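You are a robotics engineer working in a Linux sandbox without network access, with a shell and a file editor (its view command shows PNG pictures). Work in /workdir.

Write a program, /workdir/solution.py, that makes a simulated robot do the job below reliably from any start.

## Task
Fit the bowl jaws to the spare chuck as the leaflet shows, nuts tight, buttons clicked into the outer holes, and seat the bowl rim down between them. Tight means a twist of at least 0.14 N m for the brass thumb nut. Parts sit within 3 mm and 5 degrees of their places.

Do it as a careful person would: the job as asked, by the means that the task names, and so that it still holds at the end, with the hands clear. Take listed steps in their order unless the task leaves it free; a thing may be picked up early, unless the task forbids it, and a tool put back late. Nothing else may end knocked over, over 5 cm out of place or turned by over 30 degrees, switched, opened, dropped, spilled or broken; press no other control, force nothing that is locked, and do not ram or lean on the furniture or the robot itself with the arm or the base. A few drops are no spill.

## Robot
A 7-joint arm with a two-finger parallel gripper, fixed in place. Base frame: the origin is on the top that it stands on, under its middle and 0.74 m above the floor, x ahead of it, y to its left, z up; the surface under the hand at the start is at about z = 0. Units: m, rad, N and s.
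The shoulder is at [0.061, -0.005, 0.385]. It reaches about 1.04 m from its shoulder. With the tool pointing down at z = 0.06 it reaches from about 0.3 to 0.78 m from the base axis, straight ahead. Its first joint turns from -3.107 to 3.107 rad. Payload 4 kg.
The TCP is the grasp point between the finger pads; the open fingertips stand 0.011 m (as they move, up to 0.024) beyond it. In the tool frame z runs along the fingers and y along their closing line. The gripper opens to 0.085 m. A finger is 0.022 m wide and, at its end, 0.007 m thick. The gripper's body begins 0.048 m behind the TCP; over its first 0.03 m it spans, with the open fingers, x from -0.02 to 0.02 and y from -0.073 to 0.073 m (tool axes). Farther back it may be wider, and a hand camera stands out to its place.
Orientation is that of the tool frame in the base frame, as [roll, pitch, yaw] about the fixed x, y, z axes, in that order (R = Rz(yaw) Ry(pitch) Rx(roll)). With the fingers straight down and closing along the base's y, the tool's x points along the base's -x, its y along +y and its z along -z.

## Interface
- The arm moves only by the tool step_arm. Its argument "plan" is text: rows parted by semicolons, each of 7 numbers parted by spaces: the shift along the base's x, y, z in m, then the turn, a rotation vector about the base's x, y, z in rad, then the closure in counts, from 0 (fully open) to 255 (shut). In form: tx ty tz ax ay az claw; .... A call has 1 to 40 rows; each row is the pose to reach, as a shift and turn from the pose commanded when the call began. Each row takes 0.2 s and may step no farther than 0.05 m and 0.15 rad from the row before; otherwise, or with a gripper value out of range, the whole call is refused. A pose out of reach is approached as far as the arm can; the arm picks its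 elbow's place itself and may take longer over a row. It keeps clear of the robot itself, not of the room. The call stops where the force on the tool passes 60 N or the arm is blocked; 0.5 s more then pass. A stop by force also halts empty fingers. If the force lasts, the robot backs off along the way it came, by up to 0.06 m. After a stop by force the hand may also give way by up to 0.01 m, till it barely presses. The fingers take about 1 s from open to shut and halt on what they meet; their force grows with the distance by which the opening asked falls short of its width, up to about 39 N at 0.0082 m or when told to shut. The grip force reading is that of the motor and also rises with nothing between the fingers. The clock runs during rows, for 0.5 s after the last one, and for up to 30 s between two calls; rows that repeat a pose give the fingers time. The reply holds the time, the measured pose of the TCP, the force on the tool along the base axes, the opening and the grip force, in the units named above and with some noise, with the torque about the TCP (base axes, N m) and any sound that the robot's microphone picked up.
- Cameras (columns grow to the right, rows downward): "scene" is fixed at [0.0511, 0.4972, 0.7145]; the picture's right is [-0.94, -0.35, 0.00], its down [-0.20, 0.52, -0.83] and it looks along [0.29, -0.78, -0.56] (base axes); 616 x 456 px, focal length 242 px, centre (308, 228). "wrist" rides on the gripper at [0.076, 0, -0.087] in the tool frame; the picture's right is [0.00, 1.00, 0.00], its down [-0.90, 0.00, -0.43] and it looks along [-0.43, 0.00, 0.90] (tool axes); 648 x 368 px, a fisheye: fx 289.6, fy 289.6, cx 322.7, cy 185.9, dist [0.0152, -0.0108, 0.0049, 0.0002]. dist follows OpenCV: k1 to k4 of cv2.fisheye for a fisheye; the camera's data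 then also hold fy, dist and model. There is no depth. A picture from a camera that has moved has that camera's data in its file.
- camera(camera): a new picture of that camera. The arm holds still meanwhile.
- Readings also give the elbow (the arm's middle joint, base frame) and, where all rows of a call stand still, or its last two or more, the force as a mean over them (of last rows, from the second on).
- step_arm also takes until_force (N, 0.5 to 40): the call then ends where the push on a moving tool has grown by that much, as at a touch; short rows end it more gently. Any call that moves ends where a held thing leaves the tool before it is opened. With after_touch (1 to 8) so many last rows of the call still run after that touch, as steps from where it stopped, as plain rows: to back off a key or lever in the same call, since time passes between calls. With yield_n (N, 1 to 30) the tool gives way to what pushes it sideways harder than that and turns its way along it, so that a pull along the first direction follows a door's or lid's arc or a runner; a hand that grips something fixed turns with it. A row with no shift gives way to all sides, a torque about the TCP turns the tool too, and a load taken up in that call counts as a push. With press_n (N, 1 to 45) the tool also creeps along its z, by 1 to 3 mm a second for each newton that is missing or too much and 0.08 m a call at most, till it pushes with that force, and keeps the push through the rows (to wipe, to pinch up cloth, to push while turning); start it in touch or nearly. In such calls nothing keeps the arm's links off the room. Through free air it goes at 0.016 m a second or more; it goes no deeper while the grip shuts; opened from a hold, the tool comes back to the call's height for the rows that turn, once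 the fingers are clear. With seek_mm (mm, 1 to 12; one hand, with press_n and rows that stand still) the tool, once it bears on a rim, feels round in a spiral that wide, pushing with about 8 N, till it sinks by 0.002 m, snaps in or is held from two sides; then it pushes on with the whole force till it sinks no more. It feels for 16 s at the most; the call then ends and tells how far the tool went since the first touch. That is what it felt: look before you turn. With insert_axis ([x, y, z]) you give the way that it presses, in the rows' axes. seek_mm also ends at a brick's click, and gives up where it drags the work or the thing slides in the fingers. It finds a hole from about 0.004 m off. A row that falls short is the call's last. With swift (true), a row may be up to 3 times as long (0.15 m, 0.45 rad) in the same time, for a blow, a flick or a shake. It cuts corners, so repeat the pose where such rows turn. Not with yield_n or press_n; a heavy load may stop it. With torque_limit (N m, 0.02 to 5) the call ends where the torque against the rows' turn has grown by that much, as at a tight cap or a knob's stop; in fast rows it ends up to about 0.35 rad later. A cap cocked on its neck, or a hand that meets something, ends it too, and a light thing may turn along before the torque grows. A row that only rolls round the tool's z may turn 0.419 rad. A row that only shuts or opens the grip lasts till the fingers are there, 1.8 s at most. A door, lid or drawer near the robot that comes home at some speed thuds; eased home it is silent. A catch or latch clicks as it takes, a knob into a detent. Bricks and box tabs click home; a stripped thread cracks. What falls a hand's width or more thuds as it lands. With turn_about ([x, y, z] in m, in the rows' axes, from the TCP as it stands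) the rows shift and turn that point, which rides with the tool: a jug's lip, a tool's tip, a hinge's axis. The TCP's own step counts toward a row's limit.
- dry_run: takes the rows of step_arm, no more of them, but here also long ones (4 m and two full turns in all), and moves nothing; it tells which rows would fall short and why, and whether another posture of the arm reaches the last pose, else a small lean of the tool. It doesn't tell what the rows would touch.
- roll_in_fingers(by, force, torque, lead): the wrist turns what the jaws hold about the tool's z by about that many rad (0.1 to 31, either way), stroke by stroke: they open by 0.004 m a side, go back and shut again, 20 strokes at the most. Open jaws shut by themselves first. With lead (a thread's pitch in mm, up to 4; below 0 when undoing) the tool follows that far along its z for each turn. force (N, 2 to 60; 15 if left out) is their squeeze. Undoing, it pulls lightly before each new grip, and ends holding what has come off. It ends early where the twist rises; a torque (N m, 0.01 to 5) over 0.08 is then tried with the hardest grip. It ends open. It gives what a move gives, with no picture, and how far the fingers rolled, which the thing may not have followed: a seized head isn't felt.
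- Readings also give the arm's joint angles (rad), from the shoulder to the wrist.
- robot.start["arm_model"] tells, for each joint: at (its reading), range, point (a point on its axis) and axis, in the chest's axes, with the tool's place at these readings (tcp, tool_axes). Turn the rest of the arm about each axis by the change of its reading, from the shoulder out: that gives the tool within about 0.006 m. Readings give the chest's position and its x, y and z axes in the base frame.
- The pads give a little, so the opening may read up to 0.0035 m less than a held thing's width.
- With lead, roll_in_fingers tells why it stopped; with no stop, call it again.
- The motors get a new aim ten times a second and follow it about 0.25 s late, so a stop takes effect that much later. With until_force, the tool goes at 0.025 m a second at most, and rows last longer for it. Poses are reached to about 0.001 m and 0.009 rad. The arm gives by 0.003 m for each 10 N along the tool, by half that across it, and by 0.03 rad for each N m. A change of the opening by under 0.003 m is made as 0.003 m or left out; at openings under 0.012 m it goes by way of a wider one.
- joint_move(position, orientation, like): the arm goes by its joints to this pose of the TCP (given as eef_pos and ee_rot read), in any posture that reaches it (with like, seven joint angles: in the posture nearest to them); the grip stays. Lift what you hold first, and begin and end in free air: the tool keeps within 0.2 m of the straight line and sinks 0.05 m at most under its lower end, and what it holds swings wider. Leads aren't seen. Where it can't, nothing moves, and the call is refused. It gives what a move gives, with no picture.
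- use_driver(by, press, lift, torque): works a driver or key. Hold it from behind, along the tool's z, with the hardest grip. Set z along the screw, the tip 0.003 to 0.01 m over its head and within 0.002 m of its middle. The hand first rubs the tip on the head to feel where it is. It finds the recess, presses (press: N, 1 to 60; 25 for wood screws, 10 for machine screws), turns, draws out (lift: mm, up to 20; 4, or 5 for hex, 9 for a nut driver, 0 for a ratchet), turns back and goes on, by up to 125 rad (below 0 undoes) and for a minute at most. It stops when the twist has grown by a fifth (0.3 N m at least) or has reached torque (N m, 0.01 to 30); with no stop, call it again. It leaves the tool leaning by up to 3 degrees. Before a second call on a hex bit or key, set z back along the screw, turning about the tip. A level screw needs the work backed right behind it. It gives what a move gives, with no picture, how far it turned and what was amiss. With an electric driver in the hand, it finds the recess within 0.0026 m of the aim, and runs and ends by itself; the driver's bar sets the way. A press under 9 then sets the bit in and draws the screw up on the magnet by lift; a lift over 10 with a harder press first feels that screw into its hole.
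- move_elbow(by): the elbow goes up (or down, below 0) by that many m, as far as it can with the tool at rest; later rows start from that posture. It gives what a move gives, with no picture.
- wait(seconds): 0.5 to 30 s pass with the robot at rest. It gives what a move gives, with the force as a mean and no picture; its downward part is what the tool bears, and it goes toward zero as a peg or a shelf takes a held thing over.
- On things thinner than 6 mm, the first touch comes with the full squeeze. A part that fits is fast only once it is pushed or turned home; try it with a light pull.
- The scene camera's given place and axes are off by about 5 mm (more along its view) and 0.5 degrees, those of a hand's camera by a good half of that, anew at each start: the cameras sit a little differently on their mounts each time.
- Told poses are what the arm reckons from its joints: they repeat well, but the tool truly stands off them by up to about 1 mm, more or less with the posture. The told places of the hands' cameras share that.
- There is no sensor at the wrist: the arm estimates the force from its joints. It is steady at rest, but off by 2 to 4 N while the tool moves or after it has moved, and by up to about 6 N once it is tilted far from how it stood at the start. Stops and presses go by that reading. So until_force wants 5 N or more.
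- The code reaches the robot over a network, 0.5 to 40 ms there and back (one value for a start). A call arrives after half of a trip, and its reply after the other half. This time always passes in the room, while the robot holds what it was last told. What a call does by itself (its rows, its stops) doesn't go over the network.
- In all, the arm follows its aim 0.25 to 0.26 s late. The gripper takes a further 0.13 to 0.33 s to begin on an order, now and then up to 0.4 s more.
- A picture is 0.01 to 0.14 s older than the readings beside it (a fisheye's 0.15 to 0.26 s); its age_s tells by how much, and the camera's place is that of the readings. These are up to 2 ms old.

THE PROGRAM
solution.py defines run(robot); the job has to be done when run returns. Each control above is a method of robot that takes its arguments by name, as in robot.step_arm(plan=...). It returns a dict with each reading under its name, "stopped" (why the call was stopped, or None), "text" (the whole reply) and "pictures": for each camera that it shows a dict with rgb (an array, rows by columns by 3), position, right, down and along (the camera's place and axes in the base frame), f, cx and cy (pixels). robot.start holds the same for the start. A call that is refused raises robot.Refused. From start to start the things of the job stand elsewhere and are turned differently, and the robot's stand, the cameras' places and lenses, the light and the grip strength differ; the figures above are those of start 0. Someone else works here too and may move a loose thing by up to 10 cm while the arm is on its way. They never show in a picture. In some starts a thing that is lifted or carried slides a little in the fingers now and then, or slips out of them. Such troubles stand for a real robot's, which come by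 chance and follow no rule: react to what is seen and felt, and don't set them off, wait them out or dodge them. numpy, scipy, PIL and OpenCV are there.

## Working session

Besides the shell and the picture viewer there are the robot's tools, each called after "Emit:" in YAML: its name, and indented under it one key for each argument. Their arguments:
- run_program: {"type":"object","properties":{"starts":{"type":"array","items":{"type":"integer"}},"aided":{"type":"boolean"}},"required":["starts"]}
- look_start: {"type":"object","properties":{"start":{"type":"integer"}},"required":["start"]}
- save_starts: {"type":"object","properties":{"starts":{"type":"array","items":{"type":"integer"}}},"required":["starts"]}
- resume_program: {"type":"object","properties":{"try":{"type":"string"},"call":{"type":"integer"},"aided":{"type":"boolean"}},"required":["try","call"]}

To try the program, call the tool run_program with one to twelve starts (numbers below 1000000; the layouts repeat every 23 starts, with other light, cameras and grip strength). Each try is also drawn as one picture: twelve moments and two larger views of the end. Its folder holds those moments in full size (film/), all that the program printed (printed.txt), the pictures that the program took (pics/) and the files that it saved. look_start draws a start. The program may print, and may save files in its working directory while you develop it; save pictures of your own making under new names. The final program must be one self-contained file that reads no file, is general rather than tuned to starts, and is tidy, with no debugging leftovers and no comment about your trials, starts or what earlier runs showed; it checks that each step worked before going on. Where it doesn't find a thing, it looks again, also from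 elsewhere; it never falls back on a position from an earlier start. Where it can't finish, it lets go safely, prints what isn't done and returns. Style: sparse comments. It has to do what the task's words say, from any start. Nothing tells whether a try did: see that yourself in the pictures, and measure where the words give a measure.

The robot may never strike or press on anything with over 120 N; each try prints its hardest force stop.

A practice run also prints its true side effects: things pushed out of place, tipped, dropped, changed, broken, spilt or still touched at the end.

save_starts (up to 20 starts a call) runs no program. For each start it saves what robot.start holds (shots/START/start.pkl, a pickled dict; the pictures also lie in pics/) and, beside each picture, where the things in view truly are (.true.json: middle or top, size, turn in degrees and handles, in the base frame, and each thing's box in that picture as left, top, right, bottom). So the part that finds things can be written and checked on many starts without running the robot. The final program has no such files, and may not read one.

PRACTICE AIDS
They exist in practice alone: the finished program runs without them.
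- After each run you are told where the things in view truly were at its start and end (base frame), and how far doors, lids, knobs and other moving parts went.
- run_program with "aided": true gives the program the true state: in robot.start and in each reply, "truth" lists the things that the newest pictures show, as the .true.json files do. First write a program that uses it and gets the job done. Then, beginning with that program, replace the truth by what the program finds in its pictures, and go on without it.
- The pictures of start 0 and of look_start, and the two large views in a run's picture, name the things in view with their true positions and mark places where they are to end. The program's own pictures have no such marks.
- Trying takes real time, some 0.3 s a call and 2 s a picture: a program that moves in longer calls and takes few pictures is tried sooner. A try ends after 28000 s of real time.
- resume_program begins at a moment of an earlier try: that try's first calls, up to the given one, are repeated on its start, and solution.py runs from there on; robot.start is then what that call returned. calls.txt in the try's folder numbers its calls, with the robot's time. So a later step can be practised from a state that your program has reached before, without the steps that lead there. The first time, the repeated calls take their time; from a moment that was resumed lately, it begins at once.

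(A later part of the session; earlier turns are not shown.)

```bash
cd /workdir/dev; cat src/i_job.py; cat src/b_arm.py
```

```text
# Heading, lean, height, and offsets back and aside of the views by which the camera is trued.
CALIBRATION_VIEWS = ((0, 0.3, 0.34, 0.03, 0), (0, 0, 0.22, 0.03, 0), (-1.8, 0, 0.155, 0.04, 0),
                     (-0.7, 0, 0.15, 0.03, 0.06), (0.7, 0, 0.15, 0.04, -0.06), (1.8, 0, 0.155, 0.03, 0))


class Job(Hand):
    """The steps of the leaflet."""

    offers = loose_buttons = 0

    def find_work(self):
        """Finds the chuck, trues the camera on it, and maps the bench."""
        arm, room, planner = self.arm, self.room, self.planner
        chuck = find_chuck(self.look())
        self.move(planner.spanned(Pose(at_height(arm.aim.p, 0.35), arm.aim.R)), step=0.03)
        ahead = arm.kin.azimuth(arm.pose.p)
        for side, lean in ((1.6, 0), (0, 0), (-1.6, 0), (0, 0.45), (1.6, 0.45), (-1.6, 0.45)):
            if chuck is None:
                self.travel(planner.spanned(Pose(arm.aim.p, hand_axes(ahead + side, lean))))
                chuck = find_chuck(self.look())
        if chuck is None:
            raise Setback('the chuck is not to be seen')
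        ahead, views = arm.kin.azimuth(chuck.p), []
        for side, lean, height, back, aside in CALIBRATION_VIEWS:
            place = at_height(chuck.p, height) + yawed(ahead + side) @ [-back, aside, 0]
            self.travel(planner.spanned(Pose(place, hand_axes(ahead + side, lean))))
            views.append(self.look())
            if len(views) < 3:
                chuck = find_chuck(views[-1]) or chuck
        fit = Fit(views[1:], chuck_shape, chuck, [0.01, 0.01, 0, 0, 0, 0.1], (10, 8, 6, 4, 2.5, 1.5, 1.5),
                  mount=arm.mount)
        note('cal', fit.match, fit.pose.p)
        if fit.match < 0.7:
            raise Setback('the chuck is not seen clearly')
        arm.mount, room.chuck = fit.mount, fit.pose
        views[0].eye = views[0].tool @ arm.mount
        self.find_boards(views)
        return True

    def find_boards(self, views):
        room = self.room
        patches = wooden_patches(views, room.chuck.p, 0.38, BUTTON_BOARD, 3)
        if not patches:
            raise Setback('the boards are not to be seen')
        leaflet = find_leaflet(views, room.chuck, heading(patches[0].p - room.chuck.p))
        room.leaflet = leaflet.pose if leaflet and leaflet.holds(0.35, 60) else None
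        room.rebuild()
        for patch in patches:
            view = self.view_of(patch.p, 0.36) if len(room.boards) < 2 else None
            board = view and fit_board([view], patch.p, room.chuck)
            if board:
                room.boards.setdefault(*board)
                room.rebuild()
                self.scan(view, patch.p, 0.25)
        if len(room.boards) < 2:
            raise Setback('a board is not to be seen')
        board = room.boards[JAW_BOARD]
        if room.missing(PLATE) or room.missing(NUT):
            self.search((PLATE, NUT), board.p)
        front = np.sign(sum(board.inv()(nut.middle)[1] for nut in room.parts(NUT)))
        room.pegs = [board([x, 0.1 * front, BOARD_Z]) for x in (-0.09, -0.03, 0.03, 0.09)]
        room.rebuild()
        note('found', [len(room.parts(k)) for k in KINDS], room.leaflet is not None)

    def assembly_shape(self, eye):
        """The edges of the chuck and of the plates on it, in the chuck's frame."""
        plates = [self.room.chuck.inv() @ part.pose for part in self.room.parts(PLATE, True)]
        bare = [k for k in range(4) if all(abs(wrap(heading(p.R[:, 0]) - k * math.pi / 2)) > 0.5 for p in plates)]
        return np.vstack([placed(deck_shape, p, eye) for p in plates] + ([chuck_shape(eye, bare)] if bare else []))

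    def sight(self, view, *others):
        """Corrects the chuck's place, and that of all on it, by a view from close by. Gives the correction."""
        room = self.room
        view = copy.copy(view)
        view.clear = view.clear.copy()
        if self.held is not None:
            view.blank((view.tool @ self.held)(self.kind.hull))
        for part in room.fitted + list(others):
            if part.kind is not PLATE:
                view.blank(part.pose(part.kind.hull[part.kind.hull[:, 2] > -part.kind.height - MM]))
        fit = Fit([view], self.assembly_shape, room.chuck, [0.002, 0.002, 0, 0, 0, 0], (4, 2.5, 1.5, 1.5))
        note('sight %.2f %d' % (fit.match, fit.count), (fit.pose.p - room.chuck.p)[:2] * 1000)
        if not fit.holds(0.5, 40):
            return Pose((0, 0, 0))
        change = fit.pose @ room.chuck.inv()
        room.chuck, room.fitted = fit.pose, [Part(part.kind, change @ part.pose) for part in room.fitted]
        room.rebuild()
        return change

    def offer(self, seat, hover):
        """Brings the held part exactly over a seat, and gives the seat as it is then seen."""
        self.travel((seat @ self.held.inv()).shifted((hover + 0.022) * Z))
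        for _ in range(4):
            view = self.look()
            self.feel(view)
            seat = self.sight(view) @ seat
            goal = (seat @ self.held.inv()).shifted(hover * Z)
            note('offer', (goal.p - view.tool.p) * 1000)
            self.move(goal, exact=True)
            if norm(goal.p - view.tool.p) < 1.5 * MM:
                break
        return seat

    def above(self, seat):
        """How far the held part stands above its seat."""
        return ((self.arm.pose @ self.held)(self.kind.middle) - seat(self.kind.middle))[2]

    def lower(self, seat, within, step):
        """Lowers the held part onto its seat; where it stands higher than it should, feels round for the hole."""
        arm = self.arm
        self.touch(-(self.above(seat) + 0.002) * Z, step)
        note('lower', self.above(seat) * 1000, arm.force)
        before = arm.pose
        if self.above(seat) > within:
            arm.send([arm.aim] * 3, press_n=9, seek_mm=3, insert_axis=[0, 0, -1])
            self.check_grip()
            note('seek', self.above(seat) * 1000, (arm.pose.p - before.p) * 1000, turn_of(arm.pose.R @ before.R.T) / DEG)
        astray = apart(arm.pose.p, before.p) > 3.5 * MM or norm(turn_of(arm.pose.R @ before.R.T)) > 2 * DEG
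        if astray or self.above(seat) > within:
            raise Setback('the %s does not go onto its seat' % self.kind.name)

    def inspect(self, kind, seat):
        """Looks at a round part in its seat. Gives the seat, and the part's height over it and its tilt."""
        foot = kind.height * Z
        shape = functools.partial(placed, kind.shape, Pose(foot))
        side, tilt = {NUT: (0.0001, 0), BUTTON: (0.0001, 0.1), BOWL: (0.002, 0.03)}[kind]
        for distance in (None, 0.18, 0.24):
            view = self.view_of(seat.p, distance + kind.radius) if distance else self.look()
            if view is None:
                continue
            seat = self.sight(view, Part(kind, seat)) @ seat
            fits = [Fit([view], shape, Pose(seat.p - foot + h * Z), [side, side, 0.004, tilt, tilt, 0])
                    for h in (0, 0.003, 0.006)]
            fit = max(fits, key=lambda f: f.match)
            note('inspect', kind.name, '%.2f %d' % (fit.match, fit.count), (fit.pose(foot) - seat.p) * 1000, fit.pose.tilt / DEG)
            if fit.holds(0.4, 40):
                return seat, fit.pose(foot)[2] - seat.p[2], fit.pose.tilt
        raise Setback('the %s is not on its seat' % kind.name)

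    def fit_plate(self, seat):
        seat = self.offer(seat, 0.027)
        self.lower(seat, 2 * MM, 0.002)
        self.release()
        view = self.look()
        seat = self.sight(view) @ seat
        flat, free = (Fit([view], plate_shape, seat, loose) for loose in (LEVEL, FREE))
        note('confirm %.2f %.2f %d' % (flat.match, free.match, flat.count), (flat.pose(PLATE_MID) - seat(PLATE_MID)) * 1000, free.pose.tilt / DEG)
        if flat.match < max(0.45, free.match - 0.15) or norm(flat.pose(PLATE_MID) - seat(PLATE_MID)) > 2.5 * MM:
            self.room.loose.append(Part(PLATE, free.pose))
            raise Setback('a jaw plate is not flat on its slide')
        return Fit([view], deck_shape, seat, [0.0006, 0.0006, 0, 0, 0, 0.02], (2, 1.5)).pose

    def fit_nut(self, seat):
        arm, tight = self.arm, False
        seat = self.offer(seat, 0.017)
        self.lower(seat, 8.5 * MM, 0.0012)
        self.release(0.02)
        upright = hand_axes(arm.kin.azimuth(seat.p))
        for _ in range(8):
            self.travel(Pose(seat.p + (tip_length(2 * NUT_R) + 0.017) * Z, upright))
            seat, height, _ = self.inspect(NUT, seat)
            if height > 9.5 * MM:
                raise Setback('a thumb nut is not on its stud')
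            if tight and height < 1.5 * MM:
                return seat
            place = Pose(seat.p + (tip_length(2 * NUT_R) - 0.008) * Z, upright)
            if apart(arm.pose.p, place.p) > 3 * MM:
                self.travel(place.shifted(0.025 * Z))
            self.move(place, step=0.005, exact=True)
            tight = arm.screw(31, 0.17)
            note('roll', tight)
            if tight:
                self.move(Pose(place.p, arm.pose.R), exact=True)
                arm.screw(2, 0.3)
                note('roll', arm.stopped)
            self.rise(0.025 * Z, 0.008)
        raise Failed('a thumb nut does not come tight')

    def press(self, rest, force, floor):
        """Pushes straight down till a click, a force or a height, and eases off."""
        arm, clicks, since_click = self.arm, self.arm.clicks, 0
        for _ in range(40):
            load = arm.force - rest
            since_click += arm.clicks > clicks
            if since_click > 2 or load[2] > force or arm.pose.p[2] < floor:
                break
            arm.shift(0.15 * MM * load * [1, 1, 0] - 1.5 * MM * Z, rest=2)
            self.check_grip()
        note('pushed', (arm.pose.p[2] - floor) * 1000, since_click, load)
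        arm.move(Pose(arm.pose.p, arm.aim.R), step=0.004)

    def fit_button(self, seat):
        arm = self.arm
        seat = self.offer(seat, 0.014)
        rest, R, arm.clicks = arm.force, hand_axes(heading(arm.pose.R[:, 0])), 0
        self.lower(seat, 8.6 * MM, 0.001)
        self.press(rest, 30, arm.pose.p[2] - self.above(seat) - 2.5 * MM)
        self.release(0.02)
        for attempt in range(4):
            seat, height, tilt = self.inspect(BUTTON, seat)
            if (arm.clicks or attempt > 0) and height < 1.5 * MM and tilt < (2.5 + attempt) * DEG:
                self.loose_buttons += not arm.clicks
                return seat
            over = Pose(seat.p + tip_length(0) * Z, R)
            self.travel(over.shifted((height + 0.01) * Z))
            arm.grip(0)
            self.move(over.shifted((height + 0.004) * Z), exact=True)
            rest = arm.force
            self.touch(-0.008 * Z, 0.001)
            self.press(rest, 25 if arm.clicks else 50, over.p[2] - 3 * MM)
            self.move(over.shifted(0.012 * Z), step=0.005)
            arm.grip(0.03)
        raise Setback('a button does not go home')

    def fit_bowl(self, seat):
        seat = self.offer(seat, 0.024)
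        self.lower(seat, 2.5 * MM, 0.0015)
        self.release(0.05)
        seat, height, tilt = self.inspect(BOWL, seat)
        if height > 3 * MM or tilt > 3 * DEG:
            raise Setback('the bowl is not seated')
        return seat

    def account(self, kind, home):
        """Looks for the parts of a kind that have gone astray."""
        room, places = self.room, []
        if self.last_seen is not None:
            places.append(self.last_seen)
        if not room.parts(kind):
            places += [room.boards[home].p, room.chuck.p]
        for place in places:
            if room.missing(kind):
                self.search([kind], place)
        self.last_seen = None
        if not room.parts(kind):
            raise Setback('a %s is not to be found' % kind.name)

    def advance(self, kind, home, fit):
        """Brings one part of a kind nearer to its seat, and tells whether it is now fitted."""
        if self.held is None:
            self.account(kind, home)
            self.pick(kind)
            self.offers = 0
        if self.held is None:
            return False
        self.offers += 1
        seat = self.grip.square and self.offers < 3 and self.planner.seating(kind, self.grip, self.held)
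        if seat:
            pose = fit(seat)
            self.room.fitted.append(Part(kind, pose))
            self.tried, self.last_seen = [], None
        elif self.offers < 5:
            self.park()
        else:
            self.let_go()
        return bool(seat)

    def persist(self, tries, step, *arguments):
        """Repeats a step till it tells that it is done, and gets clear after each setback."""
        trouble = 'a part could not be brought to its seat'
        for _ in range(tries):
            try:
                if step(*arguments):
                    return
            except Setback as why:
                trouble = str(why)
                print('Trying again: %s.' % trouble)
                self.arm.pause()
                if self.held is None:
                    self.let_go()
                else:
                    self.arm.move(self.planner.spanned(self.arm.aim.shifted(0.03 * Z)), step=0.005)
        raise Failed(trouble)

    def do(self):
        self.persist(3, self.find_work)
        for kind, home, fit in ((PLATE, JAW_BOARD, self.fit_plate), (NUT, JAW_BOARD, self.fit_nut),
                                (BUTTON, BUTTON_BOARD, self.fit_button), (BOWL, BUTTON_BOARD, self.fit_bowl)):
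            for _ in range(kind.count):
                self.persist(24, self.advance, kind, home, fit)

    def withdraw(self):
        """Leaves the hand empty and clear of the work."""
        if self.held is not None:
            with contextlib.suppress(Setback):
                self.park()
        self.let_go()
        self.arm.move(self.planner.raised(self.arm.aim, 0.28))


def run(robot):
    job = Job(robot)
    try:
        job.do()
        print('Not done: %d buttons sit in their holes without having clicked.' % job.loose_buttons
              if job.loose_buttons else 'The jaws are fitted and the bowl is seated.')
    except (Failed, robot.Refused) as why:
        left = [(kind.count - len(job.room.parts(kind, True)), kind.name) for kind in KINDS]
        print('Stopped: %s. Not fitted: %s.' % (why, ', '.join('%d x %s' % item for item in left if item[0])))
    job.withdraw()


class Kinematics:
    def __init__(self, start):
        model = start['arm_model']
        chest = Pose(start['chest position'], np.array(start['chest axes']).T)
        self.rest = np.array(model['at'])
        self.low, self.high = np.array(model['range']).T
        self.points = chest(model['point'])
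        self.axes = unit(model['axis']) @ chest.R.T
        self.tool = chest @ Pose(model['tcp'], squared(np.array(model['tool_axes']).T))
        self.shoulder = at_height(self.points[0], self.points[1][2])
        self.upper = norm(self.points[3] - self.points[1])
        self.fore = norm(self.points[5] - self.points[3])
        self.hand = norm(self.tool.p - self.points[5])

    def forward(self, q):
        R, t = np.eye(3), np.zeros(3)
        points, axes = [], []
        for point, axis, angle in zip(self.points, self.axes, q - self.rest):
            points.append(R @ point + t)
            axes.append(R @ axis)
            R = R @ turn(axis * angle)
            t = points[-1] - R @ point
        return Pose(t, R) @ self.tool, np.array(points), np.array(axes)

    def azimuth(self, p):
        return heading(p - self.shoulder)

    def span(self, pose):
        return norm(pose.p - pose.R[:, 2] * self.hand - self.shoulder)

    def in_span(self, pose):
        return 0.256 < self.span(pose) < self.upper + self.fore - 0.008

    def solve(self, pose, q):
        """Joint angles for this pose near q, with the third joint kept."""
        q, free = q.copy(), [0, 1, 3, 4, 5, 6]
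        for _ in range(25):
            now, points, axes = self.forward(q)
            miss = np.r_[pose.p - now.p, 0.3 * turn_of(pose.R @ now.R.T)]
            if norm(miss) < 3e-4:
                q[6] = wrap(q[6])
                return q
            J = np.c_[cross(axes, now.p - points), 0.3 * axes].T[:, free]
            step = np.linalg.solve(J.T @ J + 1e-5 * np.eye(6), J.T @ miss)
            q[free] += step * min(1.0, 0.5 / np.abs(step).max())
        return None

    def posture(self, pose):
        """An elbow-up posture with room in every joint, or None."""
        if not self.in_span(pose):
            return None
        wrist = pose.p - pose.R[:, 2] * self.hand - self.shoulder
        a, b, d = self.upper, self.fore, norm(wrist)
        bend = math.pi - math.acos((a * a + b * b - d * d) / (2 * a * b))
        lift = math.acos(wrist[2] / d) - math.acos((a * a + d * d - b * b) / (2 * a * d))
        swing = heading(wrist)
        pitch = math.pi - math.asin(np.clip(pose.R[:, 2] @ toward(swing), -1, 1))
        seed = np.array([swing, lift, 0, bend, 0, pitch - lift - bend, wrap(heading(pose.R[:, 0]) - swing)])
        for swivel in (0, 0.3, -0.3, 0.6, -0.6):
            seed[2] = swivel
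            q = self.solve(pose, seed)
            room = np.array([0.1, 0.1, 0.1, 0.02, 0.1, 0.05, 0.12])
            if q is not None and np.all(q > self.low + room) and np.all(q < self.high - room):
                return q
        return None


class Arm:
    """Moves the robot, and keeps its readings and the pose that it was last sent to."""

    def __init__(self, robot):
        self.robot = robot
        self.kin = Kinematics(robot.start)
        self.mount = NOMINAL_MOUNT
        self.claw = self.clicks = 0
        self.read(robot.start)

    def read(self, reply, aim=None):
        self.pose = Pose(reply['eef_pos'], Rotation.from_euler('xyz', reply['ee_rot']).as_matrix())
        self.q = np.array(reply['joint angles'], float)
        self.gap = reply['finger_gap']
        self.force = np.array(reply['contact_force'], float)
        self.stopped = reply['stopped']
        self.clicks += 'snap' in reply['text']
        self.aim = aim if aim is not None and not self.stopped else self.pose
        if norm(self.aim.p - self.pose.p) > 2 * MM + 0.8 * MM * norm(self.force):
            self.aim = self.pose

    def send(self, poses, **options):
        rows = (np.r_[p.p - self.aim.p, turn_of(p.R @ self.aim.R.T)] for p in poses)
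        plan = '; '.join(' '.join('%.5f' % v for v in row) + ' %d' % self.claw for row in rows)
        self.read(self.robot.step_arm(plan=plan, **options), None if 'press_n' in options else poses[-1])

    def path(self, goals, step):
        poses, last = [], self.aim
        for goal in goals:
            n = max(1, math.ceil(max(norm(goal.p - last.p) / step, norm(turn_of(goal.R @ last.R.T)) / 0.12)))
            poses += [last.blend(goal, (i + 1) / n) for i in range(n)]
            last = goal
        return poses

    def move(self, *goals, step=0.03, rest=1, **options):
        """Straight lines through the goals. Tells whether the arm got there unstopped."""
        poses = self.path(goals, step) + [goals[-1]] * rest
        for i in range(0, len(poses), 40):
            self.send(poses[i:i + 40], **options)
            if self.stopped:
                return False
        return True

    def shift(self, d, **options):
        return self.move(self.aim.shifted(d), **options)

    def settle(self, goal):
        """Makes up for a miss that is larger than the joints' smallest steps."""
        for _ in range(2):
            miss = goal.p - self.pose.p
            if norm(miss) > 0.75 * MM and not self.stopped:
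                self.shift(0.7 * miss)

    def swing(self, goal, q=None, halvings=2):
        """A move by the joints, which also sets the elbow upright. Tells whether the robot took it."""
        q = self.kin.posture(goal) if q is None else q
        rpy = Rotation.from_matrix(goal.R).as_euler('xyz')
        try:
            self.read(self.robot.joint_move(position=goal.p.tolist(), orientation=rpy.tolist(), like=q.tolist()), goal)
            return True
        except self.robot.Refused:
            half = (self.q + q) / 2
            if not halvings or not self.swing(self.kin.forward(half)[0], half, halvings - 1):
                return False
            return bool(self.stopped) or self.swing(goal, q, halvings - 1)

    def grip(self, gap):
        self.claw = int(np.clip(round(255 * (1 - gap / FULL_GAP)), 0, 255))
        self.send([self.aim] * 3)

    def screw(self, by, torque):
        """Screws down what is between the fingers, which end open. Tells whether the torque was reached."""
        self.read(self.robot.roll_in_fingers(by=by, lead=1.0, torque=torque))
        self.claw = round(255 * (1 - self.gap / FULL_GAP))
        return 'twist' in (self.stopped or '')

    def pause(self, seconds=0.5):
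        self.read(self.robot.wait(seconds=seconds), self.aim)

    def look(self):
        picture = self.robot.camera(camera='wrist')['pictures']['wrist']
        return View(picture, self.pose, self.mount, self.gap)
```

```bash
cd /workdir/dev; cat src/a_geom.py src/d_shapes.py src/e_find.py
```

```text
"""Fits four jaw plates, four thumb nuts, eight buttons and a bowl to the spare chuck."""
import contextlib
import copy
import functools
import itertools
import math

import cv2
import numpy as np
from scipy.ndimage import gaussian_filter1d
from scipy.spatial import ConvexHull
from scipy.spatial.transform import Rotation

X, Y, Z = np.eye(3)
MM = 0.001
DEG = math.pi / 180

# The parts, in metres. A plate's origin is the chuck's axis in its top face, y along its slide.
BOARD_Z = 0.018
FACE_Z, SLIDE_Z, STUD_Z = 0.0723, 0.080, 0.102
STUD_R, PIN_R, INNER_R, OUTER_R = 0.033, 0.050, 0.052, 0.065
PLATE_T, PLATE_IN, PLATE_OUT, HOLE_R = 0.010, 0.0182, 0.0767, 0.0036
PLATE_MID = np.array([0, (PLATE_IN + PLATE_OUT) / 2, 0])
DECK_Z = SLIDE_Z + PLATE_T
NUT_R, NUT_H, HEAD_H, BOSS_R, BORE_R = 0.010, 0.014, 0.0105, 0.0065, 0.0038
BUTTON_R, BUTTON_H, CROWN_R, CROWN_H, STEM_R, STEM_H = 0.008, 0.016, 0.00605, 0.004, 0.0027, 0.009
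BOWL_R, BOWL_H, FOOT_R, FOOT_H = 0.0558, 0.056, 0.0216, 0.010
JAW_BOARD, BUTTON_BOARD = (0.135, 0.130), (0.105, 0.130)

FULL_GAP, FINGER = 0.085, 0.022


class Failed(Exception):
    """The job cannot go on."""


class Setback(Exception):
    """A step went wrong and may be tried again."""


def unit(v):
    v = np.asarray(v, float)
    return v / np.maximum(np.linalg.norm(v, axis=-1, keepdims=True), 1e-12)


def norm(v):
    return float(np.linalg.norm(v))


def cross(a, b):
    a, b = np.asarray(a, float), np.asarray(b, float)
    return a[..., [1, 2, 0]] * b[..., [2, 0, 1]] - a[..., [2, 0, 1]] * b[..., [1, 2, 0]]


def turn(v):
    return cv2.Rodrigues(np.array(v, float))[0]


def turn_of(R):
    return Rotation.from_matrix(R).as_rotvec()


def squared(M):
    u, _, vt = np.linalg.svd(M)
    return u @ vt


def yawed(a):
    return turn(a * Z)


def heading(v):
    return math.atan2(v[1], v[0])


def toward(a):
    return np.array([math.cos(a), math.sin(a), 0.0])


def wrap(a, period=2 * math.pi):
    return (a + period / 2) % period - period / 2


def at_height(p, z):
    return np.array([p[0], p[1], z])


def apart(p, q):
    return math.hypot(p[0] - q[0], p[1] - q[1])


def hand_axes(side, lean=0.0):
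    """Tool axes with the camera on the heading `side` and the fingers swung that way by `lean`."""
    return yawed(side) @ turn(-lean * Y) @ np.diag([1.0, -1.0, -1.0])


def tip_length(gap):
    """How far the fingertips stand beyond the TCP at this opening."""
    return math.sqrt(0.0575 ** 2 - (gap / 2 - 0.0055) ** 2) - 0.033


class Pose:
    def __init__(self, p, R=None):
        self.p = np.array(p, float)
        self.R = np.eye(3) if R is None else np.array(R, float)

    def __call__(self, points):
        return np.asarray(points, float) @ self.R.T + self.p

    def __matmul__(self, other):
        return Pose(self(other.p), self.R @ other.R)

    def inv(self):
        return Pose(-self.R.T @ self.p, self.R.T)

    def shifted(self, d):
        return Pose(self.p + d, self.R)

    def blend(self, other, s):
        return Pose(self.p + s * (other.p - self.p), turn(s * turn_of(other.R @ self.R.T)) @ self.R)

    @property
    def tilt(self):
        return math.acos(np.clip(self.R[2, 2], -1, 1))


NOMINAL_MOUNT = Pose([0.0762, 0, -0.087], squared(np.array([[0, 1, 0], [-0.9026, 0, -0.4304], [-0.4304, 0, 0.9026]]).T))


CIRCLE = ring(0, 1, 48, 0)[:, :3]
HOLES = np.array([STUD_R * Y, PIN_R * Y] + [r * toward(math.pi / 2 + s * math.pi / 8)
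                                            for r in (INNER_R, OUTER_R) for s in (-1, 1)])
PLATE_CORNERS = np.array([[-0.0533, 0.0552, 0], [-0.0163, PLATE_IN, 0], [0.0163, PLATE_IN, 0], [0.0533, 0.0552, 0]])
PLATE_EDGE = np.vstack([stroke(a, b, n, 0) for a, b, n in zip(PLATE_CORNERS, PLATE_CORNERS[1:], (24, 16, 24))]
                       + [ring(0, PLATE_OUT, 50, 0, (48 * DEG, 132 * DEG))])
PLATE_HOLES = np.vstack([ring(hole, HOLE_R, 20, LIGHTER) for hole in HOLES])
SLIDE_CORNERS = np.array([[-0.011, 0.018, SLIDE_Z], [0.011, 0.018, SLIDE_Z], [0.011, 0.058, SLIDE_Z],
                          [-0.011, 0.058, SLIDE_Z]])
SLIDE_EDGES = [np.vstack([stroke(c[i], c[(i + 1) % 4], (12, 24)[i % 2], LIGHTER) for i in range(4)])
               for c in (SLIDE_CORNERS @ yawed(k * math.pi / 2).T for k in range(4))]
BOWL_PROFILE = np.array([(BOWL_R, -BOWL_H), (BOWL_R, -0.050), (0.0542, -0.042), (0.0511, -0.033), (0.0449, -0.024),
                         (0.0365, -0.016), (FOOT_R, -FOOT_H)])
# The leaflet's origin is the middle of its lower edge; y points to its back.
SHEET = np.array([[-0.21, 0, 0.006], [0.21, 0, 0.006], [0.21, 0.149, 0.265], [-0.21, 0.149, 0.265]])


def polygon(corners, n, polarity):
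    return np.vstack([stroke(a, b, n, polarity) for a, b in zip(corners, np.roll(corners, -1, 0))])


def rectangle(half, z):
    return np.array([[-1, -1, 0], [1, -1, 0], [1, 1, 0], [-1, 1, 0]]) * [*half, 0] + z * Z


def board_shape(half):
    edges = polygon(rectangle(half, BOARD_Z), 30, DARKER)
    return lambda eye: edges


def leaflet_shape(eye):
    return np.vstack([stroke(SHEET[i], SHEET[(i + 1) % 4], 30, DARKER) for i in (3, 0, 1)])


def plate_shape(eye):
    return np.vstack([PLATE_HOLES, PLATE_EDGE[~facing(PLATE_EDGE, eye)]])


def deck_shape(eye):
    """What stays to be seen of a plate on the chuck."""
    return np.vstack([PLATE_HOLES[40:], PLATE_EDGE[64:][~facing(PLATE_EDGE[64:], eye)]])


def chuck_shape(eye, slides=range(4)):
    parts = [outline(SLIDE_EDGES[k], eye, SLIDE_Z - FACE_Z) for k in slides]
    return np.vstack([ring(FACE_Z * Z, 0.0119, 40, LIGHTER)] + parts)


def turned_outline(profile, eye, n):
    """The silhouette of a convex turned body with these (radius, height) rings."""
    points = np.vstack([r * CIRCLE + z * Z for r, z in profile])
    ahead = unit(points.mean(0) - eye)
    u = unit(cross(ahead, X + 0.3 * Y))
    flat = (points - eye) @ np.c_[u, cross(ahead, u)] / ((points - eye) @ ahead)[:, None]
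    hull = cv2.convexHull(flat.astype(np.float32), returnPoints=False)[:, 0]
    hull = np.r_[hull, hull[0]]
    run = np.r_[0, np.cumsum(np.linalg.norm(np.diff(flat[hull], axis=0), axis=1))]
    at = np.arange(n) / n * run[-1]
    places = np.stack([np.interp(at, run, points[hull, k]) for k in range(3)], 1)
    along = unit(np.roll(places, -1, 0) - np.roll(places, 1, 0))
    outward = unit(cross(along, places - eye))
    outward *= np.sign(np.sum(outward * (places - points.mean(0)), 1))[:, None]
    return np.c_[places, outward, along, np.zeros(n)]


def knob_shape(head, stub, bore, eye):
    """The edges of a turned head with a stub under it, from any side."""
    radius, face = head[0] if eye[2] > 0 else head[-1]
    rim = ring(face * Z, radius, 26, 0)
    rows = [turned_outline(head, eye, 60), rim[facing(rim, eye)]]
    if bore and abs(unit(eye)[2]) > 0.3:
        rows.append(ring((0 if eye[2] > 0 else stub[1]) * Z, bore, 20, 0))
    if unit(eye)[2] < 0.35:
        radius, under = head[-1]
        edge = turned_outline([(stub[0], under), stub], eye, 30)
        ray = eye - edge[:, :3]
        crossing = edge[:, :3] + ray * np.maximum((under - edge[:, 2:3]) / ray[:, 2:], 0)
        rows.append(edge[(ray[:, 2] < 0) | (np.linalg.norm(crossing[:, :2], axis=1) > radius)])
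    return np.vstack(rows)


def bowl_shape(eye):
    return np.vstack([ring(0, FOOT_R, 40, 0), turned_outline(BOWL_PROFILE, eye, 90)])


def turned_hull(profile, n=8):
    return np.vstack([ring(z * Z, r / math.cos(math.pi / n), n, 0)[:, :3] for r, z in profile])


def round_holds(radius):
    return [(np.zeros(3), a * DEG, 2 * radius) for a in range(0, 360, 15)]


class Kind:
    """A kind of part as it lies in one way. Its origin is in its top, `heights` above the surface.

    `holds` are the (middle, heading, width) of the ways to pinch it, `depths` how far down the fingers may go."""

    def __init__(self, name, count, shape, hull, heights, holds, depths, play):
        self.name, self.count, self.shape, self.hull, self.heights = name, count, shape, hull, heights
        self.holds, self.depths, self.play = holds, np.array(depths) * MM, play
        self.middle, self.height = holds[0][0], heights[0]
        self.centre = self.middle - self.height / 2 * Z
        self.radius = max(apart(p, self.middle) for p in hull)
        self.upright, self.lies, self.headings, self.tumbles = self, [self], [0], []

    def topple(self, height, centre, holds, tumbles):
        """Adds the lie that is a quarter turn farther from upright.

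        `tumbles` are the (heading, extent) of the sides over which it can be turned back."""
        pose = Pose(-centre * Z, turn(-len(self.lies) * math.pi / 2 * Y)) @ Pose(-self.centre)
        lie = Kind(self.name, self.count, functools.partial(placed, self.shape, pose), pose(self.hull), [height],
                   holds, [height / MM - 1.5, height / MM - 3.5], self.play)
        lie.upright, lie.centre, lie.tumbles = self, -centre * Z, tumbles
        lie.headings = np.arange(0, 360, 20 if len(self.lies) == 1 else 360) * DEG
        self.lies.append(lie)


def knob(name, count, head, stub, bore, heights, width, depths):
    """A nut or a button: upright, on its side, and upside down."""
    radius, length, middle = width / 2, -stub[1], -head[-1][1] / 2
    hull = turned_hull([(radius, 0), head[-1], stub])
    kind = Kind(name, count, functools.partial(knob_shape, head, stub, bore), hull, heights, round_holds(radius),
                depths, 0.0115)
    kind.centre = -middle * Z
    holds = [(np.zeros(3), a, width) for a in (0, math.pi)]
    holds += [((length / 2 - middle) * X, a, length) for a in (-math.pi / 2, math.pi / 2)]
    kind.topple(width, radius, holds, [(0, length - middle - 2 * MM)])
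    kind.topple(length, length - middle, kind.holds, [(a, radius + 2 * MM) for _, a, _ in kind.holds])
    return kind


PLATE_RIM = np.vstack([PLATE_CORNERS, PLATE_EDGE[[12, 52, 68, 78, 89, 99, 109], :3], PLATE_MID])
PLATE = Kind('jaw plate', 4, plate_shape, np.vstack([PLATE_RIM, PLATE_RIM - PLATE_T * Z]), [PLATE_T],
             [(PLATE_MID, a, PLATE_OUT - PLATE_IN) for a in (0, math.pi)], (8.5, 7, 5.5, 4.5), 0.010)
NUT = knob('thumb nut', 4, [(NUT_R, 0), (NUT_R, -HEAD_H)], (BOSS_R, -NUT_H), BORE_R, [NUT_H], 0.0208, (11, 9, 6))
BUTTON = knob('button', 8, [(CROWN_R, 0), (BUTTON_R, -CROWN_H), (BUTTON_R, -BUTTON_H)], (STEM_R, -BUTTON_H - STEM_H), 0,
              [BUTTON_H, BUTTON_H + STEM_H], 2 * BUTTON_R, (12.5, 10))
BOWL = Kind('bowl', 1, bowl_shape, turned_hull([*BOWL_PROFILE[::2], (FOOT_R, 0)], 12), [BOWL_H],
            round_holds(FOOT_R), (9, 7), 0.016)
BOWL.centre = -0.04 * Z
KINDS = (PLATE, NUT, BUTTON, BOWL)


class Part:
    def __init__(self, kind, pose):
        self.kind, self.pose = kind, pose
        self.middle, self.centre = pose(kind.middle), pose(kind.centre)
        self.solid = solid(pose(kind.hull))


def solid(points):
    """The planes that bound these points."""
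    return np.unique(ConvexHull(points).equations.round(6), axis=0)


SLIDING = [0.005, 0.005, 0, 0, 0, 0]
LEVEL = [0.008, 0.008, 0, 0, 0, 0.15]
FREE = [0.008, 0.008, 0.008, 0.15, 0.15, 0.15]


def below(view):
    """The middle of what a view shows of the table."""
    return view.on_level(view.centre - [0, 30], 0.0)


def find_chuck(view):
    """The bare chuck, by its cross of dark slides."""
    def regions(x, y):
        r, across = np.hypot(x, y), np.minimum(np.abs(x), np.abs(y))
        return ((across < 0.01) & (r > 0.019) & (r < 0.056)) | (r < 0.01), (across > 0.014) & (r < 0.043)

    plan = Plan([view], below(view), 0.55, 2.5 * MM, SLIDE_Z)
    for guess in plan.search(-plan.shade, regions, 0.06, np.arange(0, 90, 7.5) * DEG, 0.3, 0.6, 5):
        fit = Fit([view], chuck_shape, guess.shifted(-SLIDE_Z * Z), [0.008] * 3 + [0, 0, 0.15], (4, 3, 2, 1.5, 1.5))
        if fit.holds(0.65, 180) and abs(fit.pose.p[2]) < 0.025:
            ray = unit(fit.pose(SLIDE_Z * Z) - view.eye.p)
            return Pose(fit.pose.p - ray * fit.pose.p[2] / ray[2], fit.pose.R)
    return None


def wooden_patches(views, centre, reach, half, most):
    def regions(x, y):
        out = np.maximum(np.abs(x) - half[0], np.abs(y) - half[1])
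        return (out > -0.025) & (out < -0.004), (out > 0.004) & (out < 0.025)

    plan = Plan(views, centre, reach + 0.21, 5 * MM, BOARD_Z)
    wood = np.clip(plan.yellow - np.median(plan.yellow[plan.seen]), -0.1, 0.35)
    guesses = plan.search(wood, regions, 0.21, np.arange(0, 180, 4) * DEG, 0.1, 0.3, 6, 0.4)
    return [Pose(at_height(guess.p, 0), guess.R) for guess in guesses if apart(guess.p, centre) < reach][:most]


def fit_board(views, near, chuck):
    """The size and pose of the board near this place; its x points away from the chuck."""
    found = []
    for half in (JAW_BOARD, BUTTON_BOARD):
        for guess in wooden_patches(views, near, 0.12, half, 1):
            R = max((guess.R @ yawed(k * math.pi / 2) for k in range(4)), key=lambda R: R[:, 0] @ (guess.p - chuck.p))
            fit = Fit(views, board_shape(half), Pose(guess.p, R), LEVEL, (10, 7, 5, 3, 2, 1.5))
            found.append((fit.match, half, fit.pose))
    match, half, pose = max(found, key=lambda f: f[0], default=(0, None, None))
    return (half, pose) if match > 0.45 else None


def find_leaflet(views, chuck, row):
    """The leaflet, by its white lower edge; `row` is the heading of the line of boards."""
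    def regions(x, y):
        within = (np.abs(x) < 0.205) & (y > 0.003) & (y < 0.016)
        return within, (np.abs(x) < 0.24) & (y > -0.016) & (y < 0.016) & ((y < -0.003) | (np.abs(x) > 0.215))

    plan = Plan(views, chuck.p, 0.55, 4 * MM, 0)
    angles = [row + side + d * DEG for side in (0, math.pi) for d in range(-20, 21, 2)]
    guesses = plan.search(plan.shade - 1.5 * plan.yellow, regions, 0.25, angles, 0.3, 0.4, 4, 0.4)
    fits = [Fit(views, leaflet_shape, guess, [0.02, 0.01, 0, 0, 0, 0.1], (14, 10, 6, 3, 2, 1.5))
            for guess in guesses if guess.inv()(chuck.p)[1] < 0]
    return max(fits, key=lambda f: f.match * f.count, default=None)


def dark_spots(view, centre, half, z):
    plan = Plan([view], centre, half, 0.8 * MM, z)
    shade = np.where(plan.seen, plan.shade, -6).astype(np.float32)
    shade = cv2.GaussianBlur(shade, (0, 0), 1.0)
    depth = cv2.morphologyEx(shade, cv2.MORPH_BLACKHAT, cv2.getStructuringElement(cv2.MORPH_ELLIPSE, (17, 17)))
    depth = np.minimum(depth, 1.5)
    score = cv2.GaussianBlur(depth, (0, 0), 2.5) - cv2.GaussianBlur(depth, (0, 0), 5)
    return np.array([plan.places[c] for c in plan.peaks(score * plan.seen, 0.07, 3 * MM, 250)]).reshape(-1, 3)


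def hole_patterns(spots):
    """Sets of spots that lie as a plate's holes do, in any oblique view. The best come first."""
    xy, found = spots[:, :2], []
    weights = np.c_[HOLES[:, :2], np.ones(6)] @ np.linalg.inv(np.c_[HOLES[[0, 4, 5], :2], np.ones(3)])
    unskew = np.linalg.inv(HOLES[4:, :2] - HOLES[0, :2])
    for i, stud in enumerate(xy):
        near = np.nonzero(np.linalg.norm(xy - stud, axis=1) < 0.056)[0]
        if len(near) < 5:
            continue
        pairs = np.array([p for p in itertools.permutations(near, 2) if i not in p])
        trios = np.concatenate([np.tile(stud, (len(pairs), 1, 1)), xy[pairs]], 1)
        skew = unskew @ (trios[:, 1:] - stud)
        scale = np.linalg.svd(skew, compute_uv=False)
        sane = (np.linalg.det(skew) > 0) & (scale[:, 1] > 0.4) & (scale[:, 0] > 0.75) & (scale[:, 0] < 1.5)
        gaps = np.linalg.norm((weights @ trios[sane])[:, :, None] - xy[near], axis=3)
        for gap in gaps:
            hit = gap.min(1) < 2.6 * MM
            if hit.sum() >= 5:
                found.append((np.minimum(gap.min(1), 4 * MM).sum(), near[gap.argmin(1)], hit))
    return [(index, hit) for _, index, hit in sorted(found, key=lambda f: f[0])]


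def plate_poses(view, places, hit):
    """The poses of a plate whose holes are seen toward these places."""
    rays = unit(places[hit] - view.eye.p)
    ahead = unit(rays.mean(0))
    frame = Pose(view.eye.p, np.array([unit(cross(Y, ahead)), cross(ahead, unit(cross(Y, ahead))), ahead]).T)
    local = rays @ frame.R
    _, turns, shifts, _ = cv2.solvePnPGeneric(HOLES[hit], local[:, :2] / local[:, 2:], np.eye(3), None,
                                              flags=cv2.SOLVEPNP_IPPE)
    return [frame @ Pose(t.ravel(), turn(r)) for r, t in zip(turns, shifts) if np.all(np.isfinite(r))]


def laid_flat(view, plate, z):
    middle = view.on_level(view.project(plate(PLATE_MID)), z)
    tips = view.on_level(view.project(plate(PLATE_CORNERS[[0, 3]])), z)
    R = yawed(heading(tips[1] - tips[0]))
    return Pose(middle - R @ PLATE_MID, R)


def find_plates(view, centre, half, z=BOARD_Z + PLATE_T):
    """Fits of the plates that this view shows, flat or leaning."""
    spots = dark_spots(view, centre, half, z)
    fits, used = [], set()
    for index, hit in hole_patterns(spots)[:40]:
        if used & set(index[hit]):
            continue
        poses = plate_poses(view, spots[index], hit)
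        tries = [Fit([view], plate_shape, p, [0.01, 0.01, 0.01, 0.2, 0.2, 0.2], (3, 3, 2, 1.5, 1.5))
                 for p in poses if p.R[2, 2] > 0.5 and -0.02 < p(PLATE_MID)[2] < z + 0.05]
        fit = max(tries, key=lambda f: f.match, default=None)
        if fit and fit.holds(0.7, 130):
            fits.append(fit)
            used |= set(index[hit])
    return fits


def blobs(plan, image, radius, floor):
    """The middles of the places where a disc of this radius stands out in the image, and by how much."""
    n = int((radius + 0.012) / plan.cell)
    r = np.hypot(*np.meshgrid(np.arange(-n, n + 1), np.arange(-n, n + 1))) * plan.cell
    inside, seen = plan.mean(image, r < 0.9 * radius)
    around, _ = plan.mean(image, (r > radius + 0.005) & (r < radius + 0.012))
    score, found = (inside - around) * (seen > 0.7), []
    for cell in plan.peaks(score, floor, radius, 14):
        weight = np.clip(3 * (image - around[cell]) / score[cell] - 1.2, 0, 1) * plan.seen + 1e-6
        place = plan.places[cell]
        for _ in range(3):
            window = np.linalg.norm(plan.places - place, axis=2) < radius + 0.006
            place = np.average(plan.places[window], 0, weight[window])
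        found.append((place, score[cell]))
    return found


def fit_round(views, kind, pose):
    return Fit(views, kind.shape, pose, SLIDING if len(kind.headings) == 1 else [0.005, 0.005, 0, 0, 0, 0.3])


def identify(views, room, lies, place):
    """The lie that best explains what the last view shows toward a place: its part and fit."""
    view, kind, best = views[-1], lies[0], (-1, None, None)
    away = unit(at_height(place - view.eye.p, 0))
    for lie in lies:
        for height, level in itertools.product(lie.heights, (DECK_Z, BOARD_Z, 0.0)):
            top = view.on_level(view.project(place), level + height + lie.centre[2]) - lie.centre
            if best[0] > 0.93 or all(room.floor(top + 3 * MM * d) != level for d in (X, -X, Y, -Y)):
                continue
            for angle, shift in itertools.product(lie.headings, [0] if len(lie.headings) > 1 else [0, -2 * MM, 2 * MM]):
                fit = fit_round(views, lie, Pose(top + shift * away, yawed(angle)))
                score = fit.match - 0.03 * (lie is not kind or height > kind.height) - 0.5 * (fit.count < 45)
                if score > best[0]:
                    best = (score, Part(lie, fit.pose), fit)
    return best[1:]


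def find_parts(view, room, kind, centre, half):
    """The parts of one kind that this view shows near a place."""
    if kind is PLATE:
        return [Part(PLATE, room.rested(view, fit.pose)) for fit in find_plates(view, centre, half)]
    parts = []
    for part in room.parts(kind):
        fit = fit_round([view], part.kind, part.pose)
        if apart(part.middle, centre) < half and fit.holds(0.75, 45):
            parts.append(Part(part.kind, fit.pose))
    cell, level = 3 * MM if kind is BOWL else 1.2 * MM, BOARD_Z + kind.height + kind.centre[2]
    plan, radius = Plan([view], centre, half + kind.radius, cell, level), 0.95 * kind.radius
    if kind is NUT:
        spots = blobs(plan, np.maximum(plan.yellow - np.abs(plan.red), 0), radius, 0.12)
        spots += [(place, 0) for place, _ in blobs(plan, plan.shade, radius, 0.3)[:4]]
    else:
        spots = blobs(plan, plan.red, radius, 0.7 if kind is BUTTON else 0.45)
    others = room.parts(kind, True) + (room.parts(NUT) + room.parts(NUT, True) if kind is BUTTON else [])
    for place, score in spots:
        ray = unit(place - view.eye.p)
        if all(norm(cross(ray, p.centre - view.eye.p)) > 1.1 * kind.radius for p in parts + others):
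            part, fit = identify([view], room, kind.lies if score > 0.4 else [kind], place)
            if part and fit.holds(0.78 - 0.35 * min(score, 0.95), 45):
                parts.append(part)
    return parts
```

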